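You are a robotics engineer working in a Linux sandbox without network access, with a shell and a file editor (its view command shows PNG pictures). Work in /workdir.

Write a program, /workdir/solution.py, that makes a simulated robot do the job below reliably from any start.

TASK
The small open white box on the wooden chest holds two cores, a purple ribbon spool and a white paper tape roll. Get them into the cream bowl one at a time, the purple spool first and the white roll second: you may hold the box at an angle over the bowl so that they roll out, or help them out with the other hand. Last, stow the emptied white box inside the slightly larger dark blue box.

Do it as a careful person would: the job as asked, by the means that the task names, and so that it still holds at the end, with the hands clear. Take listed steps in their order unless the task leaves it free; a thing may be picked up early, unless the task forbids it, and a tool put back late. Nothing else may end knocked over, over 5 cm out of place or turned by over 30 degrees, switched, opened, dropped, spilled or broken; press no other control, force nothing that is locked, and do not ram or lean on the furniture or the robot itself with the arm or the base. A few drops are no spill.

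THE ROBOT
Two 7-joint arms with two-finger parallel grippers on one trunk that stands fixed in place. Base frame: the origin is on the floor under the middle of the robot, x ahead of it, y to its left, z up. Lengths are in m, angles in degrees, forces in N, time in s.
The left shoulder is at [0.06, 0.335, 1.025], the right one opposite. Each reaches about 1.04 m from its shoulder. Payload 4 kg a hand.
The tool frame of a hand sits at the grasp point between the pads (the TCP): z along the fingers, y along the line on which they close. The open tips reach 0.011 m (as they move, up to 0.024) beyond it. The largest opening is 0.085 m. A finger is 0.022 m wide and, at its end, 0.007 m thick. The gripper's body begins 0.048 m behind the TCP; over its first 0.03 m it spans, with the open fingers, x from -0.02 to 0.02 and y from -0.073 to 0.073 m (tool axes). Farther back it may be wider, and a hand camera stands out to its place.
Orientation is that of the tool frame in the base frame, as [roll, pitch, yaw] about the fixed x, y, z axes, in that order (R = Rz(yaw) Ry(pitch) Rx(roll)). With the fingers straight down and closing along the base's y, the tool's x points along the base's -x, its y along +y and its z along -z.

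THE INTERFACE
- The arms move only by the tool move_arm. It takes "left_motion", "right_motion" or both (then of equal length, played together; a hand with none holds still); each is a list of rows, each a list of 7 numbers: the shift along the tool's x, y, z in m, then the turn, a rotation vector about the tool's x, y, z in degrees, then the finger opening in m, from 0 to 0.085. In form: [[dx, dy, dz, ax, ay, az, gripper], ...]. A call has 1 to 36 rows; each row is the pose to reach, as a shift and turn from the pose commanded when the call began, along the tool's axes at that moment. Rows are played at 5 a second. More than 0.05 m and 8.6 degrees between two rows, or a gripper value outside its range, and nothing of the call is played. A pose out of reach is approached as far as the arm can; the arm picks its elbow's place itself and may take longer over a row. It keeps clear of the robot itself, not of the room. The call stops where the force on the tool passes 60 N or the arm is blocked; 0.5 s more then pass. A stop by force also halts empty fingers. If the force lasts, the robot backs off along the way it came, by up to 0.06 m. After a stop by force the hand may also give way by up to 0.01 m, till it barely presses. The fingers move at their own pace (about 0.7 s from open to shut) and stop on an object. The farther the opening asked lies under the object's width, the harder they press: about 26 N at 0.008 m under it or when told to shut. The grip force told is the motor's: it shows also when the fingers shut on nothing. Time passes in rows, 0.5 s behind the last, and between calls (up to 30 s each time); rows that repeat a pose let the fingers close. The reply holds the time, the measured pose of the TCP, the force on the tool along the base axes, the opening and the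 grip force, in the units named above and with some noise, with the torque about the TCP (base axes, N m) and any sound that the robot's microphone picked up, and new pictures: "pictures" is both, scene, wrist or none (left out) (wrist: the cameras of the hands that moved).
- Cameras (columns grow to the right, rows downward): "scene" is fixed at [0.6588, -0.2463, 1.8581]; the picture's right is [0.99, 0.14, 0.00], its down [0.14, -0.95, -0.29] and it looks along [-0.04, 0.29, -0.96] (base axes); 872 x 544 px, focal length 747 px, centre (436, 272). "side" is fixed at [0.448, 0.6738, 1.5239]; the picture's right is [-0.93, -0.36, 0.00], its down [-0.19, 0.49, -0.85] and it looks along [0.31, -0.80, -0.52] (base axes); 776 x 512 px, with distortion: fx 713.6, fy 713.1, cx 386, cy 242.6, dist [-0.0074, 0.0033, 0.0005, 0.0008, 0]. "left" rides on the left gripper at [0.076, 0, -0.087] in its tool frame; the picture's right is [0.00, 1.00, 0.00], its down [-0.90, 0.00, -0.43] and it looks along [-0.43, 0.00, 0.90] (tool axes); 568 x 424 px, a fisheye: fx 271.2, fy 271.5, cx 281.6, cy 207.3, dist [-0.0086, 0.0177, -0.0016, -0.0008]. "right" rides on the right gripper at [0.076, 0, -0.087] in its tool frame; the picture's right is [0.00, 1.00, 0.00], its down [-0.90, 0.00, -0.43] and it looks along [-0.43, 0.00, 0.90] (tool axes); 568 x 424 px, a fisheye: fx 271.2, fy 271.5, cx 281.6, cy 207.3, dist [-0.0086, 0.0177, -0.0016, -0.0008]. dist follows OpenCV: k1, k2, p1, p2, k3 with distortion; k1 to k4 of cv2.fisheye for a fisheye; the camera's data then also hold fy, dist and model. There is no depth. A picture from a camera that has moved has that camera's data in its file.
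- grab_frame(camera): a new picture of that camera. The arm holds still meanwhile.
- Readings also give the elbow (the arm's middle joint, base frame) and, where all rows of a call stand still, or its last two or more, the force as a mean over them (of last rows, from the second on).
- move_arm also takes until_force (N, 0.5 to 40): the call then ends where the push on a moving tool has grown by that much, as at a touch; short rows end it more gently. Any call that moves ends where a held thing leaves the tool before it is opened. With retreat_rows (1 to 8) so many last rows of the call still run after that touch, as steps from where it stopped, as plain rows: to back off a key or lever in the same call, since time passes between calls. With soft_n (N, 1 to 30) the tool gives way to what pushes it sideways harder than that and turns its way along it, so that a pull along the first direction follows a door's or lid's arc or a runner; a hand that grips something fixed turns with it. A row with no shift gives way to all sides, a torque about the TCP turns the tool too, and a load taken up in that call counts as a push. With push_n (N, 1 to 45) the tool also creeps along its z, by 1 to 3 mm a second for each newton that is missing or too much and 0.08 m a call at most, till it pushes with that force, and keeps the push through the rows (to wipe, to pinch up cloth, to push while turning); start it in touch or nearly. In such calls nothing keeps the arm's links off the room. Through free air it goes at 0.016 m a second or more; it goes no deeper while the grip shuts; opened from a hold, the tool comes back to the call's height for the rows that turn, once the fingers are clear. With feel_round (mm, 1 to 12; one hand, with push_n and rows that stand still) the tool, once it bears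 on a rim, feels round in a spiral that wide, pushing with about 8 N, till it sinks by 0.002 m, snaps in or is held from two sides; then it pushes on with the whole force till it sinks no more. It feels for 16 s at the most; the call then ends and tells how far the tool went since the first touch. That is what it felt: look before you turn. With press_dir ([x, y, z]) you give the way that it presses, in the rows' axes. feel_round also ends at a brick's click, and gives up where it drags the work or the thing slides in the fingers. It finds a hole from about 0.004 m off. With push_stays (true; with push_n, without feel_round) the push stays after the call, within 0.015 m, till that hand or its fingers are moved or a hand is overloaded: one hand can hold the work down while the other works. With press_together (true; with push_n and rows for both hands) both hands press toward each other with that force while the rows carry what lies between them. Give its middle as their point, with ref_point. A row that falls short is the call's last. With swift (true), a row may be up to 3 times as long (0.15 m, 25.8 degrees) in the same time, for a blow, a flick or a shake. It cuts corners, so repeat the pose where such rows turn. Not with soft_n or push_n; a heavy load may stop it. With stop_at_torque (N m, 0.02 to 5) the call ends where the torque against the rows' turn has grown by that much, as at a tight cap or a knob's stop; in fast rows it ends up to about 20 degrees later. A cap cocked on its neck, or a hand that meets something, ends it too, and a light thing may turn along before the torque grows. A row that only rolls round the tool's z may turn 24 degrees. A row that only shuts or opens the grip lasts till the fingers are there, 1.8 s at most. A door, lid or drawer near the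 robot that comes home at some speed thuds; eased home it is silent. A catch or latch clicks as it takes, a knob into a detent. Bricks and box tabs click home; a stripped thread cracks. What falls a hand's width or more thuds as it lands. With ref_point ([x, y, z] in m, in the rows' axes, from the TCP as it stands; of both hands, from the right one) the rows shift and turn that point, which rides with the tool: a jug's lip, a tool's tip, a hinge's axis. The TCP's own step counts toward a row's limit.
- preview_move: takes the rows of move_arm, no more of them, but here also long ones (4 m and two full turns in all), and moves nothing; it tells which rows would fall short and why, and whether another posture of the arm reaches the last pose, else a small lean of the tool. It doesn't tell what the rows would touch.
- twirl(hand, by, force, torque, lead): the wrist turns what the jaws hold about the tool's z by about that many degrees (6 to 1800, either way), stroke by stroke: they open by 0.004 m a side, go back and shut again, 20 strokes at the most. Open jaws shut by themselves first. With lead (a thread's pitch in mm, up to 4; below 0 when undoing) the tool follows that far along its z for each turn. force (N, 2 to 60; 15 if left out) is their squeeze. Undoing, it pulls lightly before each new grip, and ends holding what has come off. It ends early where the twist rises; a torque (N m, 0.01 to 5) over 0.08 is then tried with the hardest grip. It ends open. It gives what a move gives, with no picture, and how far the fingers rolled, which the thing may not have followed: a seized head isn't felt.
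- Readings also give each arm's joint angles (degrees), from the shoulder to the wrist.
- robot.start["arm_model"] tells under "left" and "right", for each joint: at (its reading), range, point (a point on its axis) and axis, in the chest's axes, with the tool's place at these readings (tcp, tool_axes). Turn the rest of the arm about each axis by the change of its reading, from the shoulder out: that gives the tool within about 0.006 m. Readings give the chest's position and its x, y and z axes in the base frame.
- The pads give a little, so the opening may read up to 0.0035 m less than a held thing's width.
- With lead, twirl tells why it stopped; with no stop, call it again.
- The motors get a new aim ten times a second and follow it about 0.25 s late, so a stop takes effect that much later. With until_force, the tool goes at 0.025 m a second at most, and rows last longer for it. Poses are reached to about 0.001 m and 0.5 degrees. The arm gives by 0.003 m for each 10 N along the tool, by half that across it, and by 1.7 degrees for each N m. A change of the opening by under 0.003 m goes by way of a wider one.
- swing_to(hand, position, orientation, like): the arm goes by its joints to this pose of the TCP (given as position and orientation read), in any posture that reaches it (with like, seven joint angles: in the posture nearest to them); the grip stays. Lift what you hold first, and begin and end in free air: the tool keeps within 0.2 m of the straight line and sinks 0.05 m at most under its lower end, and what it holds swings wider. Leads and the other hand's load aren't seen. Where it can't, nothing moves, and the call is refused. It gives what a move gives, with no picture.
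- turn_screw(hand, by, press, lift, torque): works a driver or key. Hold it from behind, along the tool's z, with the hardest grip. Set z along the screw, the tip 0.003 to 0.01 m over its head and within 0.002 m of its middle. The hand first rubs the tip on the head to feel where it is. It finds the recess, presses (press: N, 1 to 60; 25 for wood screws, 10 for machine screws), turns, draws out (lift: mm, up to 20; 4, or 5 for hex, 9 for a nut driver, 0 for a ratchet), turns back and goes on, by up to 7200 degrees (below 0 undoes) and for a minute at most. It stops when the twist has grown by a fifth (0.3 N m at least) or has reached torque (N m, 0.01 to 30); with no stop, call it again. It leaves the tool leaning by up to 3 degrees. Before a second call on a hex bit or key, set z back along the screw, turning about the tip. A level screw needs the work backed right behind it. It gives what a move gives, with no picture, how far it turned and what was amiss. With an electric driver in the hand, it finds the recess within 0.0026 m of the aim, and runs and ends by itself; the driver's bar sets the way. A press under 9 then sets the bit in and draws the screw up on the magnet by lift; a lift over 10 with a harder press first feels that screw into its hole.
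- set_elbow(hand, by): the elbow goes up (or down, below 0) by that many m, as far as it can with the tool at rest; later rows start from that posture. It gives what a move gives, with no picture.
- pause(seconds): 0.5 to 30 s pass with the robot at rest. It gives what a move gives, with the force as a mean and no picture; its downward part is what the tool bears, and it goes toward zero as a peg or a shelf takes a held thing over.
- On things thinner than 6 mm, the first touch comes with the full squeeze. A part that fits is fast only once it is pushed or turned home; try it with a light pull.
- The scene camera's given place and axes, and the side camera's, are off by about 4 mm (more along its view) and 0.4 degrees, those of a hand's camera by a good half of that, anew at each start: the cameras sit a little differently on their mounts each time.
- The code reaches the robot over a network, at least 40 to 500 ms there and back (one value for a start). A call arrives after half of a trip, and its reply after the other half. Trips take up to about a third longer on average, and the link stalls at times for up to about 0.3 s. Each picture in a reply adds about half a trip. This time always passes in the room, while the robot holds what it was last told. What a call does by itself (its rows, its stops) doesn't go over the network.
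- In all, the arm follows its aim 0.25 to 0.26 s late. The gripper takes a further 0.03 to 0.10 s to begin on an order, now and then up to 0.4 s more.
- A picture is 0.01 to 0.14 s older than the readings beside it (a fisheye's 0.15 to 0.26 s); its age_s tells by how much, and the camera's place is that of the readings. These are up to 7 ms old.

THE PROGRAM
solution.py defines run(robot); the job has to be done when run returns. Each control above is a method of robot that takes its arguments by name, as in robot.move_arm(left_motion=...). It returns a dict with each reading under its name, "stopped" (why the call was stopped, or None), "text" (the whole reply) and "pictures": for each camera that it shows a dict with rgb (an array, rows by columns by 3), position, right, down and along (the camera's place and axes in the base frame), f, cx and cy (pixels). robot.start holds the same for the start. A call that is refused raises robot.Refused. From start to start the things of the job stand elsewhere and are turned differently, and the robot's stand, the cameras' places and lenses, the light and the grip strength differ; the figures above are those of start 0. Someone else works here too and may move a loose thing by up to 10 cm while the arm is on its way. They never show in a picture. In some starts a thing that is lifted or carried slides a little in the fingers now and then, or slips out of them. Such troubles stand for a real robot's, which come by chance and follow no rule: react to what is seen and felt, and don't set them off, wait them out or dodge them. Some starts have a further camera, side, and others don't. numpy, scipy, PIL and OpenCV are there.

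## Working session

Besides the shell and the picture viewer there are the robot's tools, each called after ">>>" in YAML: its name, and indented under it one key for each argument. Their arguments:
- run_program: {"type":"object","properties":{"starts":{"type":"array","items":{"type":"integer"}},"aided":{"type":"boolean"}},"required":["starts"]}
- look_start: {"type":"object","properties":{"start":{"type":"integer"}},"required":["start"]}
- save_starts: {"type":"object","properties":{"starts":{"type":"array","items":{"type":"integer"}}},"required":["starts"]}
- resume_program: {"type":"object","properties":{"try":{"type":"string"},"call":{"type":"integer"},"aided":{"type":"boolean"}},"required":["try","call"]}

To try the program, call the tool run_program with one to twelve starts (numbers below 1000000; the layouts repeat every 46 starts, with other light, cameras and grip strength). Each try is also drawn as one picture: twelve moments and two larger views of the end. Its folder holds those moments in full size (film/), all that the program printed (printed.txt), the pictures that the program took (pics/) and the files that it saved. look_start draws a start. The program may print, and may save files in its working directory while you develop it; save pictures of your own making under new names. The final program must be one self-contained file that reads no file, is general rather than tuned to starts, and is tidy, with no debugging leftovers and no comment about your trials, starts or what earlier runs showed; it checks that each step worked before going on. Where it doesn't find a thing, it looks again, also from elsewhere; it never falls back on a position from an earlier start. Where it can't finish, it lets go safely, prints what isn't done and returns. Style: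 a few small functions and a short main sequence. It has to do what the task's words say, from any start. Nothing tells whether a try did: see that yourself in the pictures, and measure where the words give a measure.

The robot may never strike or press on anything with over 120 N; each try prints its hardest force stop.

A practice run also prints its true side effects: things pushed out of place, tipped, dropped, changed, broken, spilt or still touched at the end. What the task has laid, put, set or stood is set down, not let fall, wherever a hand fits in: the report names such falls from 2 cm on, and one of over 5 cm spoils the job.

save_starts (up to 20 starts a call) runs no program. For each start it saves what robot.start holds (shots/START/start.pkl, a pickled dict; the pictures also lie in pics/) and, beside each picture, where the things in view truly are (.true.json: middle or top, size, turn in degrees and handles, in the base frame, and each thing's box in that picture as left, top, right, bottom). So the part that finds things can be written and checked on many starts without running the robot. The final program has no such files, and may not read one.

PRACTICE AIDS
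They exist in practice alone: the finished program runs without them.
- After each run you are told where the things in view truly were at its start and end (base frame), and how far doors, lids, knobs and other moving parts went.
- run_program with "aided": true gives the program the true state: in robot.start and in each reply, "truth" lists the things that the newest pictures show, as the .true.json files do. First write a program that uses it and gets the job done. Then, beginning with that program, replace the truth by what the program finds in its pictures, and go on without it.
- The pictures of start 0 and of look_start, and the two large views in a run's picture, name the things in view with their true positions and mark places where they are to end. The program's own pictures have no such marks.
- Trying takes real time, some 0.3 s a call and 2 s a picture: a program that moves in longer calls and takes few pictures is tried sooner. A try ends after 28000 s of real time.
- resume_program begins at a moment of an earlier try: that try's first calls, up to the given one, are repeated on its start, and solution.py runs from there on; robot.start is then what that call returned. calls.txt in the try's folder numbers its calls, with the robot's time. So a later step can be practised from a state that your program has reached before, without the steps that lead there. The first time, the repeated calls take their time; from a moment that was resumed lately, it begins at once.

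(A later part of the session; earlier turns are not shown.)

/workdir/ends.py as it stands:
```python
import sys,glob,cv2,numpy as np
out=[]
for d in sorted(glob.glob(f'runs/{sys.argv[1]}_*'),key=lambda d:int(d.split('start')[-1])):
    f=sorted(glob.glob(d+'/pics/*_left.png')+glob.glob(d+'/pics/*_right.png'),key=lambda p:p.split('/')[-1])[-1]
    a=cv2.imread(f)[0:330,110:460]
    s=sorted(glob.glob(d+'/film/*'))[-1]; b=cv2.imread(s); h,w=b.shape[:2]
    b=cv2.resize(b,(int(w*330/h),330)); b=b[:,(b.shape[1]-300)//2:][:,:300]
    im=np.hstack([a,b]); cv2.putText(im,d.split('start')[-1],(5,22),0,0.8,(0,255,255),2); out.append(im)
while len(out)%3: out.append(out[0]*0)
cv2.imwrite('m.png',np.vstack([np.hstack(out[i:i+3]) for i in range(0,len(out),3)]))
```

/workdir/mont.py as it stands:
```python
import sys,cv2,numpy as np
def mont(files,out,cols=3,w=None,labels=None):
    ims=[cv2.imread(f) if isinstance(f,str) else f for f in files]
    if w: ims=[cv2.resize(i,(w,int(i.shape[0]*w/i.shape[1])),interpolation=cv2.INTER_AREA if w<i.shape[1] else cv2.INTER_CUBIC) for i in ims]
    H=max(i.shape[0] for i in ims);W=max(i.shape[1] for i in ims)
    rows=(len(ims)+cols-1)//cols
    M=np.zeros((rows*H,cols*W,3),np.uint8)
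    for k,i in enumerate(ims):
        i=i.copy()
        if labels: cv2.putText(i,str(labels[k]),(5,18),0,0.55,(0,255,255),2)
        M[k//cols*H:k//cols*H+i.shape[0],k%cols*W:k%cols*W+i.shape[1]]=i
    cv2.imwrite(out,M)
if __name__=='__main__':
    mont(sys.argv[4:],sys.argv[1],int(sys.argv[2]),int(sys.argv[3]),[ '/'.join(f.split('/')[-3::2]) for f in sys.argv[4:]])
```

View /workdir/m.png

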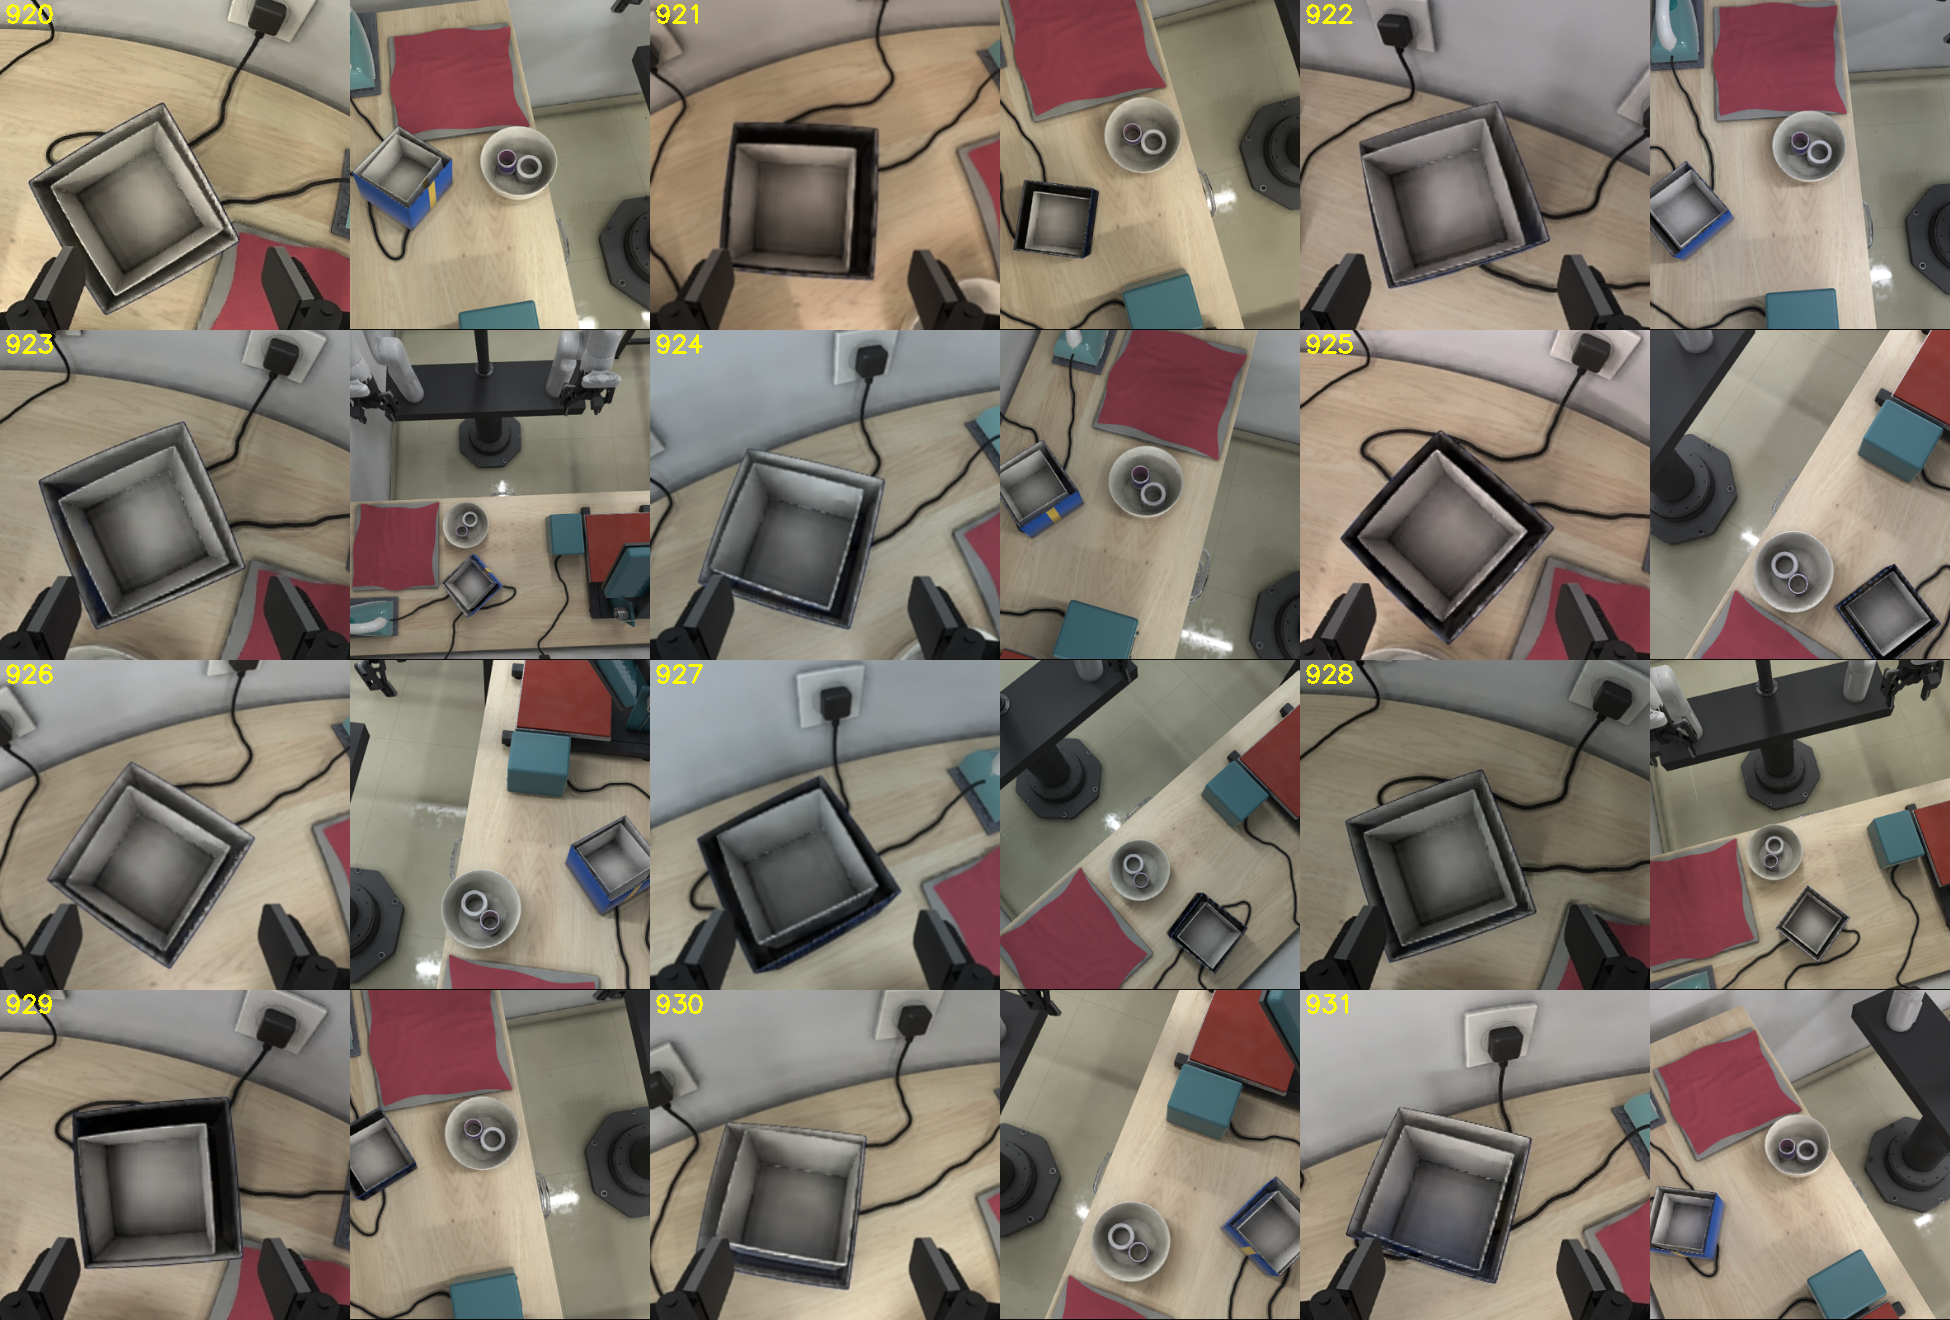

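>>> run_program:
  starts: [932,933,934,935,936,937,938,939,940,941,942,943]

```text
start 932: the program ran to its end; ended at 179 s after 80 calls; force stops 0; side effects: none; picture: runs/038_start932/film.png
truly, at the start (base frame, m): purple ribbon spool middle [0.667, 0.077, 0.88], turned 180.0 degrees; scrap bowl middle [0.64, -0.14, 0.888], turned 180.0 degrees; white tape roll middle [0.618, 0.028, 0.872], turned 180.0 degrees; small white gift box middle [0.64, 0.05, 0.894], turned 180.0 degrees; small blue gift box middle [0.909, -0.078, 0.926], turned 94.0 degrees; heat press power key middle [0.618, 0.25, 0.88], slid to -0.0 (shut 0.0, open 0.002)
truly, at the end (base frame, m): purple ribbon spool middle [0.659, -0.16, 0.88], turned 108.0 degrees; scrap bowl middle [0.637, -0.138, 0.888], turned -180.0 degrees; white tape roll middle [0.617, -0.123, 0.872], turned 160.0 degrees; small white gift box middle [0.908, -0.072, 0.921], turned 177.0 degrees; small blue gift box middle [0.911, -0.074, 0.92], turned 94.0 degrees; heat press power key middle [0.618, 0.25, 0.88], slid to -0.0 (shut 0.0, open 0.002); red wrapping cloth middle [0.705, -0.402, 0.863], its own corners [[0.544, -0.235, 0.862], [0.54, -0.54, 0.866], [0.846, -0.557, 0.864], [0.852, -0.252, 0.863]], 100% lying open; felted pressing board middle [0.703, -0.4, 0.856], turned -90.0 degrees
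truly, parts that move: heat press power key slides from 0 (shut) to 2 (open) mm: -0 at the start, -0 to -0 on the way, -0 at the end; top paper chest drawer slides from 0 (shut) to 453 (open) mm: 0 at the start, 0 to 0 on the way, 0 at the end; heat press lid turns from 0 (shut) to 55 (open) degrees: 54.9 at the start, 54.9 to 54.9 on the way, 54.9 at the end; second paper chest drawer slides from 0 (shut) to 453 (open) mm: 0 at the start, 0 to 0 on the way, 0 at the end; iron heat dial turns from 0 (shut) to 270 (open) degrees: 0 at the start, 0 to 0 on the way, 0 at the end
Done.

start 933: the program ran to its end; ended at 180 s after 80 calls; force stops 0; side effects: none; picture: runs/038_start933/film.png
truly, at the start (base frame, m): purple ribbon spool middle [0.667, 0.127, 0.88], turned 180.0 degrees; scrap bowl middle [0.642, -0.054, 0.888], turned -179.0 degrees; white tape roll middle [0.618, 0.078, 0.872], turned 180.0 degrees; small white gift box middle [0.64, 0.1, 0.894], turned 180.0 degrees; small blue gift box middle [0.867, -0.003, 0.907], turned 31.0 degrees; heat press power key middle [0.618, 0.3, 0.88], slid to -0.0 (shut 0.0, open 0.002)
truly, at the end (base frame, m): purple ribbon spool middle [0.664, -0.066, 0.88], turned -133.0 degrees; scrap bowl middle [0.64, -0.052, 0.888], turned -179.0 degrees; white tape roll middle [0.619, -0.039, 0.872], turned -145.0 degrees; small white gift box middle [0.861, 0.0, 0.905], turned -150.0 degrees; small blue gift box middle [0.867, -0.003, 0.905], turned 29.0 degrees; heat press power key middle [0.618, 0.3, 0.88], slid to -0.0 (shut 0.0, open 0.002); red wrapping cloth middle [0.705, -0.352, 0.863], its own corners [[0.544, -0.185, 0.862], [0.54, -0.49, 0.866], [0.846, -0.507, 0.864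], [0.852, -0.202, 0.863]], 100% lying open; felted pressing board middle [0.703, -0.35, 0.856], turned -90.0 degrees
truly, parts that move: heat press power key slides from 0 (shut) to 2 (open) mm: -0 at the start, -0 to -0 on the way, -0 at the end; top paper chest drawer slides from 0 (shut) to 453 (open) mm: 0 at the start, 0 to 0 on the way, 0 at the end; heat press lid turns from 0 (shut) to 55 (open) degrees: 54.9 at the start, 54.9 to 54.9 on the way, 54.9 at the end; second paper chest drawer slides from 0 (shut) to 453 (open) mm: 0 at the start, 0 to 0 on the way, 0 at the end
Done.

start 934: the program ran to its end; ended at 179 s after 79 calls; force stops 0; side effects: none; picture: runs/038_start934/film.png
truly, at the start (base frame, m): purple ribbon spool middle [0.667, 0.127, 0.88], turned 180.0 degrees; scrap bowl middle [0.64, -0.09, 0.888], turned 180.0 degrees; white tape roll middle [0.618, 0.078, 0.872], turned 180.0 degrees; small white gift box middle [0.64, 0.1, 0.894], turned 180.0 degrees; small blue gift box middle [0.918, 0.036, 0.906], turned -27.0 degrees; heat press power key middle [0.618, 0.3, 0.88], slid to -0.0 (shut 0.0, open 0.002); red wrapping cloth middle [0.705, -0.352, 0.863], its own corners [[0.544, -0.185, 0.862], [0.54, -0.49, 0.866], [0.846, -0.507, 0.864], [0.852, -0.202, 0.863]], 100% lying open; felted pressing board middle [0.703, -0.35, 0.856], turned -90.0 degrees
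truly, at the end (base frame, m): purple ribbon spool middle [0.649, -0.098, 0.88], turned -119.0 degrees; scrap bowl middle [0.63, -0.083, 0.888], turned 179.0 degrees; white tape roll middle [0.611, -0.065, 0.872], turned 149.0 degrees; small white gift box middle [0.914, 0.033, 0.929], turned 150.0 degrees; small blue gift box middle [0.916, 0.035, 0.91], turned -30.0 degrees; heat press power key middle [0.618, 0.3, 0.88], slid to -0.0 (shut 0.0, open 0.002); red wrapping cloth middle [0.705, -0.352, 0.863], its own corners [[0.544, -0.185, 0.862], [0.54, -0.49, 0.866], [0.846, -0.507, 0.864], [0.852, -0.202, 0.863]], 100% lying open; felted pressing board middle [0.703, -0.35, 0.856], turned -90.0 degrees
truly, parts that move: heat press power key slides from 0 (shut) to 2 (open) mm: -0 at the start, -0 to -0 on the way, -0 at the end; top paper chest drawer slides from 0 (shut) to 453 (open) mm: 0 at the start, 0 to 0 on the way, 0 at the end; heat press lid turns from 0 (shut) to 55 (open) degrees: 54.9 at the start, 54.9 to 54.9 on the way, 54.9 at the end; second paper chest drawer slides from 0 (shut) to 453 (open) mm: 0 at the start, 0 to 0 on the way, 0 at the end
Done.

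start 935: the program ran to its end; ended at 170 s after 79 calls; force stops 0; side effects: none; picture: runs/038_start935/film.png
truly, at the start (base frame, m): purple ribbon spool middle [0.667, 0.127, 0.88], turned 180.0 degrees; scrap bowl middle [0.64, -0.09, 0.888], turned 180.0 degrees; white tape roll middle [0.618, 0.078, 0.872], turned 180.0 degrees; small white gift box middle [0.64, 0.1, 0.894], turned 180.0 degrees; small blue gift box middle [0.848, 0.048, 0.907], turned -173.0 degrees; heat press power key middle [0.618, 0.3, 0.88], slid to -0.0 (shut 0.0, open 0.002)
truly, at the end (base frame, m): purple ribbon spool middle [0.651, -0.106, 0.88], turned 109.0 degrees; scrap bowl middle [0.634, -0.086, 0.888], turned 179.0 degrees; white tape roll middle [0.612, -0.074, 0.872], turned 160.0 degrees; small white gift box middle [0.843, 0.043, 0.903], turned -172.0 degrees; small blue gift box middle [0.849, 0.048, 0.905], turned -173.0 degrees; heat press power key middle [0.618, 0.3, 0.88], slid to -0.0 (shut 0.0, open 0.002); red wrapping cloth middle [0.705, -0.352, 0.863], its own corners [[0.544, -0.185, 0.862], [0.54, -0.49, 0.866], [0.846, -0.507, 0.864], [0.852, -0.202, 0.863]], 100% lying open; felted pressing board middle [0.703, -0.35, 0.856], turned -90.0 degrees
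truly, parts that move: heat press power key slides from 0 (shut) to 2 (open) mm: -0 at the start, -0 to -0 on the way, -0 at the end; top paper chest drawer slides from 0 (shut) to 453 (open) mm: 0 at the start, 0 to 0 on the way, 0 at the end; heat press lid turns from 0 (shut) to 55 (open) degrees: 54.9 at the start, 54.9 to 54.9 on the way, 54.9 at the end; second paper chest drawer slides from 0 (shut) to 453 (open) mm: 0 at the start, 0 to 0 on the way, 0 at the end
Done.

start 936: the program ran to its end; ended at 173 s after 79 calls; force stops 0; side effects: none; picture: runs/038_start936/film.png
truly, at the start (base frame, m): purple ribbon spool middle [0.717, 0.177, 0.88], turned 180.0 degrees; scrap bowl middle [0.69, -0.04, 0.888], turned 180.0 degrees; white tape roll middle [0.668, 0.128, 0.872], turned 180.0 degrees; small white gift box middle [0.69, 0.15, 0.894], turned 180.0 degrees; small blue gift box middle [0.893, 0.089, 0.908], turned 98.0 degrees
truly, at the end (base frame, m): purple ribbon spool middle [0.71, -0.052, 0.88], turned -126.0 degrees; scrap bowl middle [0.689, -0.039, 0.888], turned 180.0 degrees; white tape roll middle [0.667, -0.027, 0.872], turned 174.0 degrees; small white gift box middle [0.895, 0.088, 0.902], turned -172.0 degrees; small blue gift box middle [0.89, 0.091, 0.903], turned 97.0 degrees; heat press power key middle [0.668, 0.35, 0.88], slid to -0.0 (shut 0.0, open 0.002)
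truly, parts that move: heat press power key slides from 0 (shut) to 2 (open) mm: -0 at the start, -0 to -0 on the way, -0 at the end; top paper chest drawer slides from 0 (shut) to 453 (open) mm: 0 at the start, 0 to 0 on the way, 0 at the end; heat press lid turns from 0 (shut) to 55 (open) degrees: 54.9 at the start, 54.9 to 54.9 on the way, 54.9 at the end; second paper chest drawer slides from 0 (shut) to 453 (open) mm: 0 at the start, 0 to 0 on the way, 0 at the end
Done.

start 937: the program ran to its end; ended at 188 s after 79 calls; force stops 0; side effects: none; picture: runs/038_start937/film.png
truly, at the start (base frame, m): purple ribbon spool middle [0.667, 0.177, 0.88], turned 180.0 degrees; scrap bowl middle [0.659, -0.029, 0.888], turned -10.0 degrees; white tape roll middle [0.618, 0.128, 0.872], turned 180.0 degrees; small white gift box middle [0.64, 0.15, 0.894], turned 180.0 degrees; small blue gift box middle [0.903, 0.008, 0.922], turned -31.0 degrees; heat press power key middle [0.618, 0.35, 0.88], slid to -0.0 (shut 0.0, open 0.002)
truly, at the end (base frame, m): purple ribbon spool middle [0.679, -0.044, 0.88], turned -134.0 degrees; scrap bowl middle [0.656, -0.028, 0.888], turned -10.0 degrees; white tape roll middle [0.635, -0.015, 0.872], turned 125.0 degrees; small white gift box middle [0.899, 0.015, 0.922], turned 154.0 degrees; small blue gift box middle [0.902, 0.009, 0.921], turned -23.0 degrees; heat press power key middle [0.618, 0.35, 0.88], slid to -0.0 (shut 0.0, open 0.002); red wrapping cloth middle [0.705, -0.302, 0.863], its own corners [[0.544, -0.135, 0.862], [0.54, -0.44, 0.866], [0.846, -0.457, 0.864], [0.852, -0.152, 0.863]], 100% lying open; felted pressing board middle [0.703, -0.3, 0.856], turned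 -90.0 degrees
truly, parts that move: heat press power key slides from 0 (shut) to 2 (open) mm: -0 at the start, -0 to -0 on the way, -0 at the end; top paper chest drawer slides from 0 (shut) to 453 (open) mm: 0 at the start, 0 to 0 on the way, 0 at the end; heat press lid turns from 0 (shut) to 55 (open) degrees: 54.9 at the start, 54.9 to 54.9 on the way, 54.9 at the end; second paper chest drawer slides from 0 (shut) to 453 (open) mm: 0 at the start, 0 to 0 on the way, 0 at the end; iron heat dial turns from 0 (shut) to 270 (open) degrees: 0 at the start, 0 to 0 on the way, 0 at the end
Done.

start 938: the program ran to its end; ended at 191 s after 79 calls; force stops 0; side effects: none; picture: runs/038_start938/film.png
truly, at the start (base frame, m): purple ribbon spool middle [0.667, 0.177, 0.88], turned 180.0 degrees; scrap bowl middle [0.64, -0.04, 0.888], turned 180.0 degrees; white tape roll middle [0.618, 0.128, 0.872], turned 180.0 degrees; small white gift box middle [0.64, 0.15, 0.894], turned 180.0 degrees; small blue gift box middle [0.886, 0.029, 0.91], turned -13.0 degrees; heat press power key middle [0.618, 0.35, 0.88], slid to -0.0 (shut 0.0, open 0.002)
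truly, at the end (base frame, m): purple ribbon spool middle [0.654, -0.054, 0.88], turned -118.0 degrees; scrap bowl middle [0.631, -0.039, 0.888], turned 179.0 degrees; white tape roll middle [0.606, -0.035, 0.872], turned 145.0 degrees; small white gift box middle [0.885, 0.026, 0.908], turned 170.0 degrees; small blue gift box middle [0.892, 0.029, 0.907], turned -10.0 degrees; heat press power key middle [0.618, 0.35, 0.88], slid to -0.0 (shut 0.0, open 0.002); red wrapping cloth middle [0.705, -0.302, 0.863], its own corners [[0.544, -0.135, 0.862], [0.54, -0.44, 0.866], [0.846, -0.457, 0.864], [0.852, -0.152, 0.863]], 100% lying open; felted pressing board middle [0.703, -0.3, 0.856], turned -90.0 degrees
truly, parts that move: heat press power key slides from 0 (shut) to 2 (open) mm: -0 at the start, -0 to -0 on the way, -0 at the end; top paper chest drawer slides from 0 (shut) to 453 (open) mm: 0 at the start, 0 to 0 on the way, 0 at the end; heat press lid turns from 0 (shut) to 55 (open) degrees: 54.9 at the start, 54.9 to 54.9 on the way, 54.9 at the end; second paper chest drawer slides from 0 (shut) to 453 (open) mm: 0 at the start, 0 to 0 on the way, 0 at the end
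Done.

start 939: the program ran to its end; ended at 173 s after 79 calls; force stops 0; side effects: none; picture: runs/038_start939/film.png
truly, at the start (base frame, m): purple ribbon spool middle [0.667, 0.127, 0.88], turned 180.0 degrees; scrap bowl middle [0.64, -0.09, 0.888], turned 180.0 degrees; white tape roll middle [0.618, 0.078, 0.872], turned 180.0 degrees; small white gift box middle [0.64, 0.1, 0.894], turned 180.0 degrees; small blue gift box middle [0.861, -0.025, 0.907], turned -6.0 degrees; heat press power key middle [0.618, 0.3, 0.88], slid to -0.0 (shut 0.0, open 0.002)
truly, at the end (base frame, m): purple ribbon spool middle [0.654, -0.103, 0.88], turned 121.0 degrees; scrap bowl middle [0.632, -0.084, 0.888], turned -180.0 degrees; white tape roll middle [0.613, -0.068, 0.872], turned 152.0 degrees; small white gift box middle [0.862, -0.029, 0.907], turned 174.0 degrees; small blue gift box middle [0.872, -0.025, 0.905], turned -6.0 degrees; heat press power key middle [0.618, 0.3, 0.88], slid to -0.0 (shut 0.0, open 0.002); red wrapping cloth middle [0.705, -0.352, 0.863], its own corners [[0.544, -0.185, 0.862], [0.54, -0.49, 0.866], [0.846, -0.507, 0.864], [0.852, -0.202, 0.863]], 100% lying open; felted pressing board middle [0.703, -0.35, 0.856], turned -90.0 degrees
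truly, parts that move: heat press power key slides from 0 (shut) to 2 (open) mm: -0 at the start, -0 to -0 on the way, -0 at the end; top paper chest drawer slides from 0 (shut) to 453 (open) mm: 0 at the start, 0 to 0 on the way, 0 at the end; heat press lid turns from 0 (shut) to 55 (open) degrees: 54.9 at the start, 54.9 to 54.9 on the way, 54.9 at the end; second paper chest drawer slides from 0 (shut) to 453 (open) mm: 0 at the start, 0 to 0 on the way, 0 at the end
Done.

start 940: the program ran to its end; ended at 185 s after 80 calls; force stops 0; side effects: none; picture: runs/038_start940/film.png
truly, at the start (base frame, m): purple ribbon spool middle [0.667, 0.077, 0.88], turned 180.0 degrees; scrap bowl middle [0.658, -0.132, 0.888], turned -89.0 degrees; white tape roll middle [0.618, 0.028, 0.872], turned 180.0 degrees; small white gift box middle [0.64, 0.05, 0.894], turned 180.0 degrees; small blue gift box middle [0.916, -0.049, 0.907], turned -139.0 degrees; heat press power key middle [0.617, 0.25, 0.88], slid to -0.0 (shut 0.0, open 0.002)
truly, at the end (base frame, m): purple ribbon spool middle [0.68, -0.149, 0.88], turned 106.0 degrees; scrap bowl middle [0.658, -0.132, 0.888], turned -89.0 degrees; white tape roll middle [0.633, -0.126, 0.872], turned -160.0 degrees; small white gift box middle [0.917, -0.045, 0.908], turned -134.0 degrees; small blue gift box middle [0.91, -0.045, 0.907], turned -135.0 degrees; heat press power key middle [0.617, 0.25, 0.88], slid to -0.0 (shut 0.0, open 0.002); red wrapping cloth middle [0.705, -0.402, 0.863], its own corners [[0.544, -0.235, 0.862], [0.54, -0.539, 0.866], [0.847, -0.556, 0.864], [0.852, -0.252, 0.863]], 100% lying open; felted pressing board middle [0.703, -0.4, 0.856], turned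 -90.0 degrees
truly, parts that move: heat press power key slides from 0 (shut) to 2 (open) mm: -0 at the start, -0 to -0 on the way, -0 at the end; top paper chest drawer slides from 0 (shut) to 453 (open) mm: 0 at the start, 0 to 0 on the way, 0 at the end; heat press lid turns from 0 (shut) to 55 (open) degrees: 54.9 at the start, 54.9 to 54.9 on the way, 54.9 at the end; second paper chest drawer slides from 0 (shut) to 453 (open) mm: 0 at the start, 0 to 0 on the way, 0 at the end
Done.

start 941: the program ran to its end; ended at 209 s after 80 calls; force stops 0; side effects: none; picture: runs/038_start941/film.png
truly, at the start (base frame, m): purple ribbon spool middle [0.667, 0.077, 0.88], turned 180.0 degrees; scrap bowl middle [0.64, -0.14, 0.888], turned 180.0 degrees; white tape roll middle [0.618, 0.028, 0.872], turned 180.0 degrees; small white gift box middle [0.64, 0.05, 0.894], turned 180.0 degrees; small blue gift box middle [0.866, -0.112, 0.909], turned -5.0 degrees; heat press power key middle [0.618, 0.25, 0.88], slid to -0.0 (shut 0.0, open 0.002)
truly, at the end (base frame, m): purple ribbon spool middle [0.655, -0.154, 0.88], turned -139.0 degrees; scrap bowl middle [0.637, -0.138, 0.888], turned 180.0 degrees; white tape roll middle [0.618, -0.121, 0.872], turned 164.0 degrees; small white gift box middle [0.87, -0.107, 0.905], turned 172.0 degrees; small blue gift box middle [0.871, -0.112, 0.906], turned -3.0 degrees; heat press power key middle [0.618, 0.25, 0.88], slid to -0.0 (shut 0.0, open 0.002); red wrapping cloth middle [0.705, -0.402, 0.863], its own corners [[0.544, -0.235, 0.862], [0.54, -0.54, 0.866], [0.846, -0.557, 0.864], [0.852, -0.252, 0.863]], 100% lying open; felted pressing board middle [0.703, -0.4, 0.856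], turned -90.0 degrees
truly, parts that move: heat press power key slides from 0 (shut) to 2 (open) mm: -0 at the start, -0 to -0 on the way, -0 at the end; top paper chest drawer slides from 0 (shut) to 453 (open) mm: 0 at the start, 0 to 0 on the way, 0 at the end; heat press lid turns from 0 (shut) to 55 (open) degrees: 54.9 at the start, 54.9 to 54.9 on the way, 54.9 at the end; second paper chest drawer slides from 0 (shut) to 453 (open) mm: 0 at the start, 0 to 0 on the way, 0 at the end; iron heat dial turns from 0 (shut) to 270 (open) degrees: 0 at the start, 0 to 0 on the way, 0 at the end
Done.

start 942: the program ran to its end; ended at 204 s after 79 calls; force stops 0; side effects: none; picture: runs/038_start942/film.png
truly, at the start (base frame, m): purple ribbon spool middle [0.717, 0.127, 0.88], turned 180.0 degrees; scrap bowl middle [0.69, -0.09, 0.888], turned 180.0 degrees; white tape roll middle [0.668, 0.078, 0.872], turned 180.0 degrees; small white gift box middle [0.69, 0.1, 0.894], turned 180.0 degrees; small blue gift box middle [0.998, 0.028, 0.907], turned -3.0 degrees
truly, at the end (base frame, m): purple ribbon spool middle [0.707, -0.106, 0.88], turned -132.0 degrees; scrap bowl middle [0.688, -0.089, 0.888], turned -180.0 degrees; white tape roll middle [0.671, -0.07, 0.872], turned -145.0 degrees; small white gift box middle [1.01, 0.017, 0.91], turned 175.0 degrees; small blue gift box middle [1.005, 0.023, 0.908], turned -5.0 degrees; heat press power key middle [0.668, 0.3, 0.88], slid to -0.0 (shut 0.0, open 0.002)
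truly, parts that move: heat press power key slides from 0 (shut) to 2 (open) mm: -0 at the start, -0 to -0 on the way, -0 at the end; top paper chest drawer slides from 0 (shut) to 453 (open) mm: 0 at the start, 0 to 0 on the way, 0 at the end; heat press lid turns from 0 (shut) to 55 (open) degrees: 54.9 at the start, 54.9 to 54.9 on the way, 54.9 at the end; second paper chest drawer slides from 0 (shut) to 453 (open) mm: 0 at the start, 0 to 0 on the way, 0 at the end
Done.

start 943: the program ran to its end; ended at 208 s after 89 calls; force stops 0; side effects: none; picture: runs/038_start943/film.png
truly, at the start (base frame, m): purple ribbon spool middle [0.717, 0.127, 0.88], turned 180.0 degrees; scrap bowl middle [0.69, -0.09, 0.888], turned 180.0 degrees; white tape roll middle [0.668, 0.078, 0.872], turned 180.0 degrees; small white gift box middle [0.69, 0.1, 0.894], turned 180.0 degrees; small blue gift box middle [0.889, -0.05, 0.91], turned 2.0 degrees
truly, at the end (base frame, m): purple ribbon spool middle [0.706, -0.103, 0.88], turned -125.0 degrees; scrap bowl middle [0.679, -0.088, 0.888], turned 180.0 degrees; white tape roll middle [0.654, -0.085, 0.872], turned 171.0 degrees; small white gift box middle [0.891, -0.04, 0.902], turned -178.0 degrees; small blue gift box middle [0.898, -0.047, 0.904], turned 2.0 degrees; heat press power key middle [0.668, 0.3, 0.88], slid to -0.0 (shut 0.0, open 0.002)
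truly, parts that move: heat press power key slides from 0 (shut) to 2 (open) mm: -0 at the start, -0 to -0 on the way, -0 at the end; top paper chest drawer slides from 0 (shut) to 453 (open) mm: 0 at the start, 0 to 0 on the way, 0 at the end; heat press lid turns from 0 (shut) to 55 (open) degrees: 54.9 at the start, 54.9 to 54.9 on the way, 54.9 at the end; second paper chest drawer slides from 0 (shut) to 453 (open) mm: 0 at the start, 0 to 0 on the way, 0 at the end; iron heat dial turns from 0 (shut) to 270 (open) degrees: 0 at the start, 0 to 0 on the way, 0 at the end
Trouble: the fingers met something on their way to the white roll
Done.
```

```bash
cd /workdir && python3 ends.py 038 && cp m.png m2.png && ls runs/038_start934/pics/*.png | tail -11 | tr '\n' ' ' && python3 mont.py m.png 3 620 $(ls runs/038_start934/pics/*.png | tail -9 | sed -n '1p;2p;4p;6p;9p') $(ls runs/038_start934/film/* | tail -1); for d in runs/0*_start{14,60,106}; do [ -f $d/log.txt ] && echo $d && grep -h "^short\|^within" $d/log.txt; done
```

```text
runs/038_start934/pics/068_left.png runs/038_start934/pics/070_left.png runs/038_start934/pics/073_left.png runs/038_start934/pics/075_left.png runs/038_start934/pics/077_left.png runs/038_start934/pics/083_left.png runs/038_start934/pics/086_left.png runs/038_start934/pics/093_left.png runs/038_start934/pics/095_left.png runs/038_start934/pics/098_left.png runs/038_start934/pics/100_left.png runs/013_start14
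short [ 0.001 -0.     0.001]
within [ 0.008 -0.006  0.003] 8.0 0.58
runs/026_start106
short [-0.001 -0.     0.005]
within [ 0.002 -0.009  0.005] 7.0
within [-0.002 -0.013  0.009] 10.2
```

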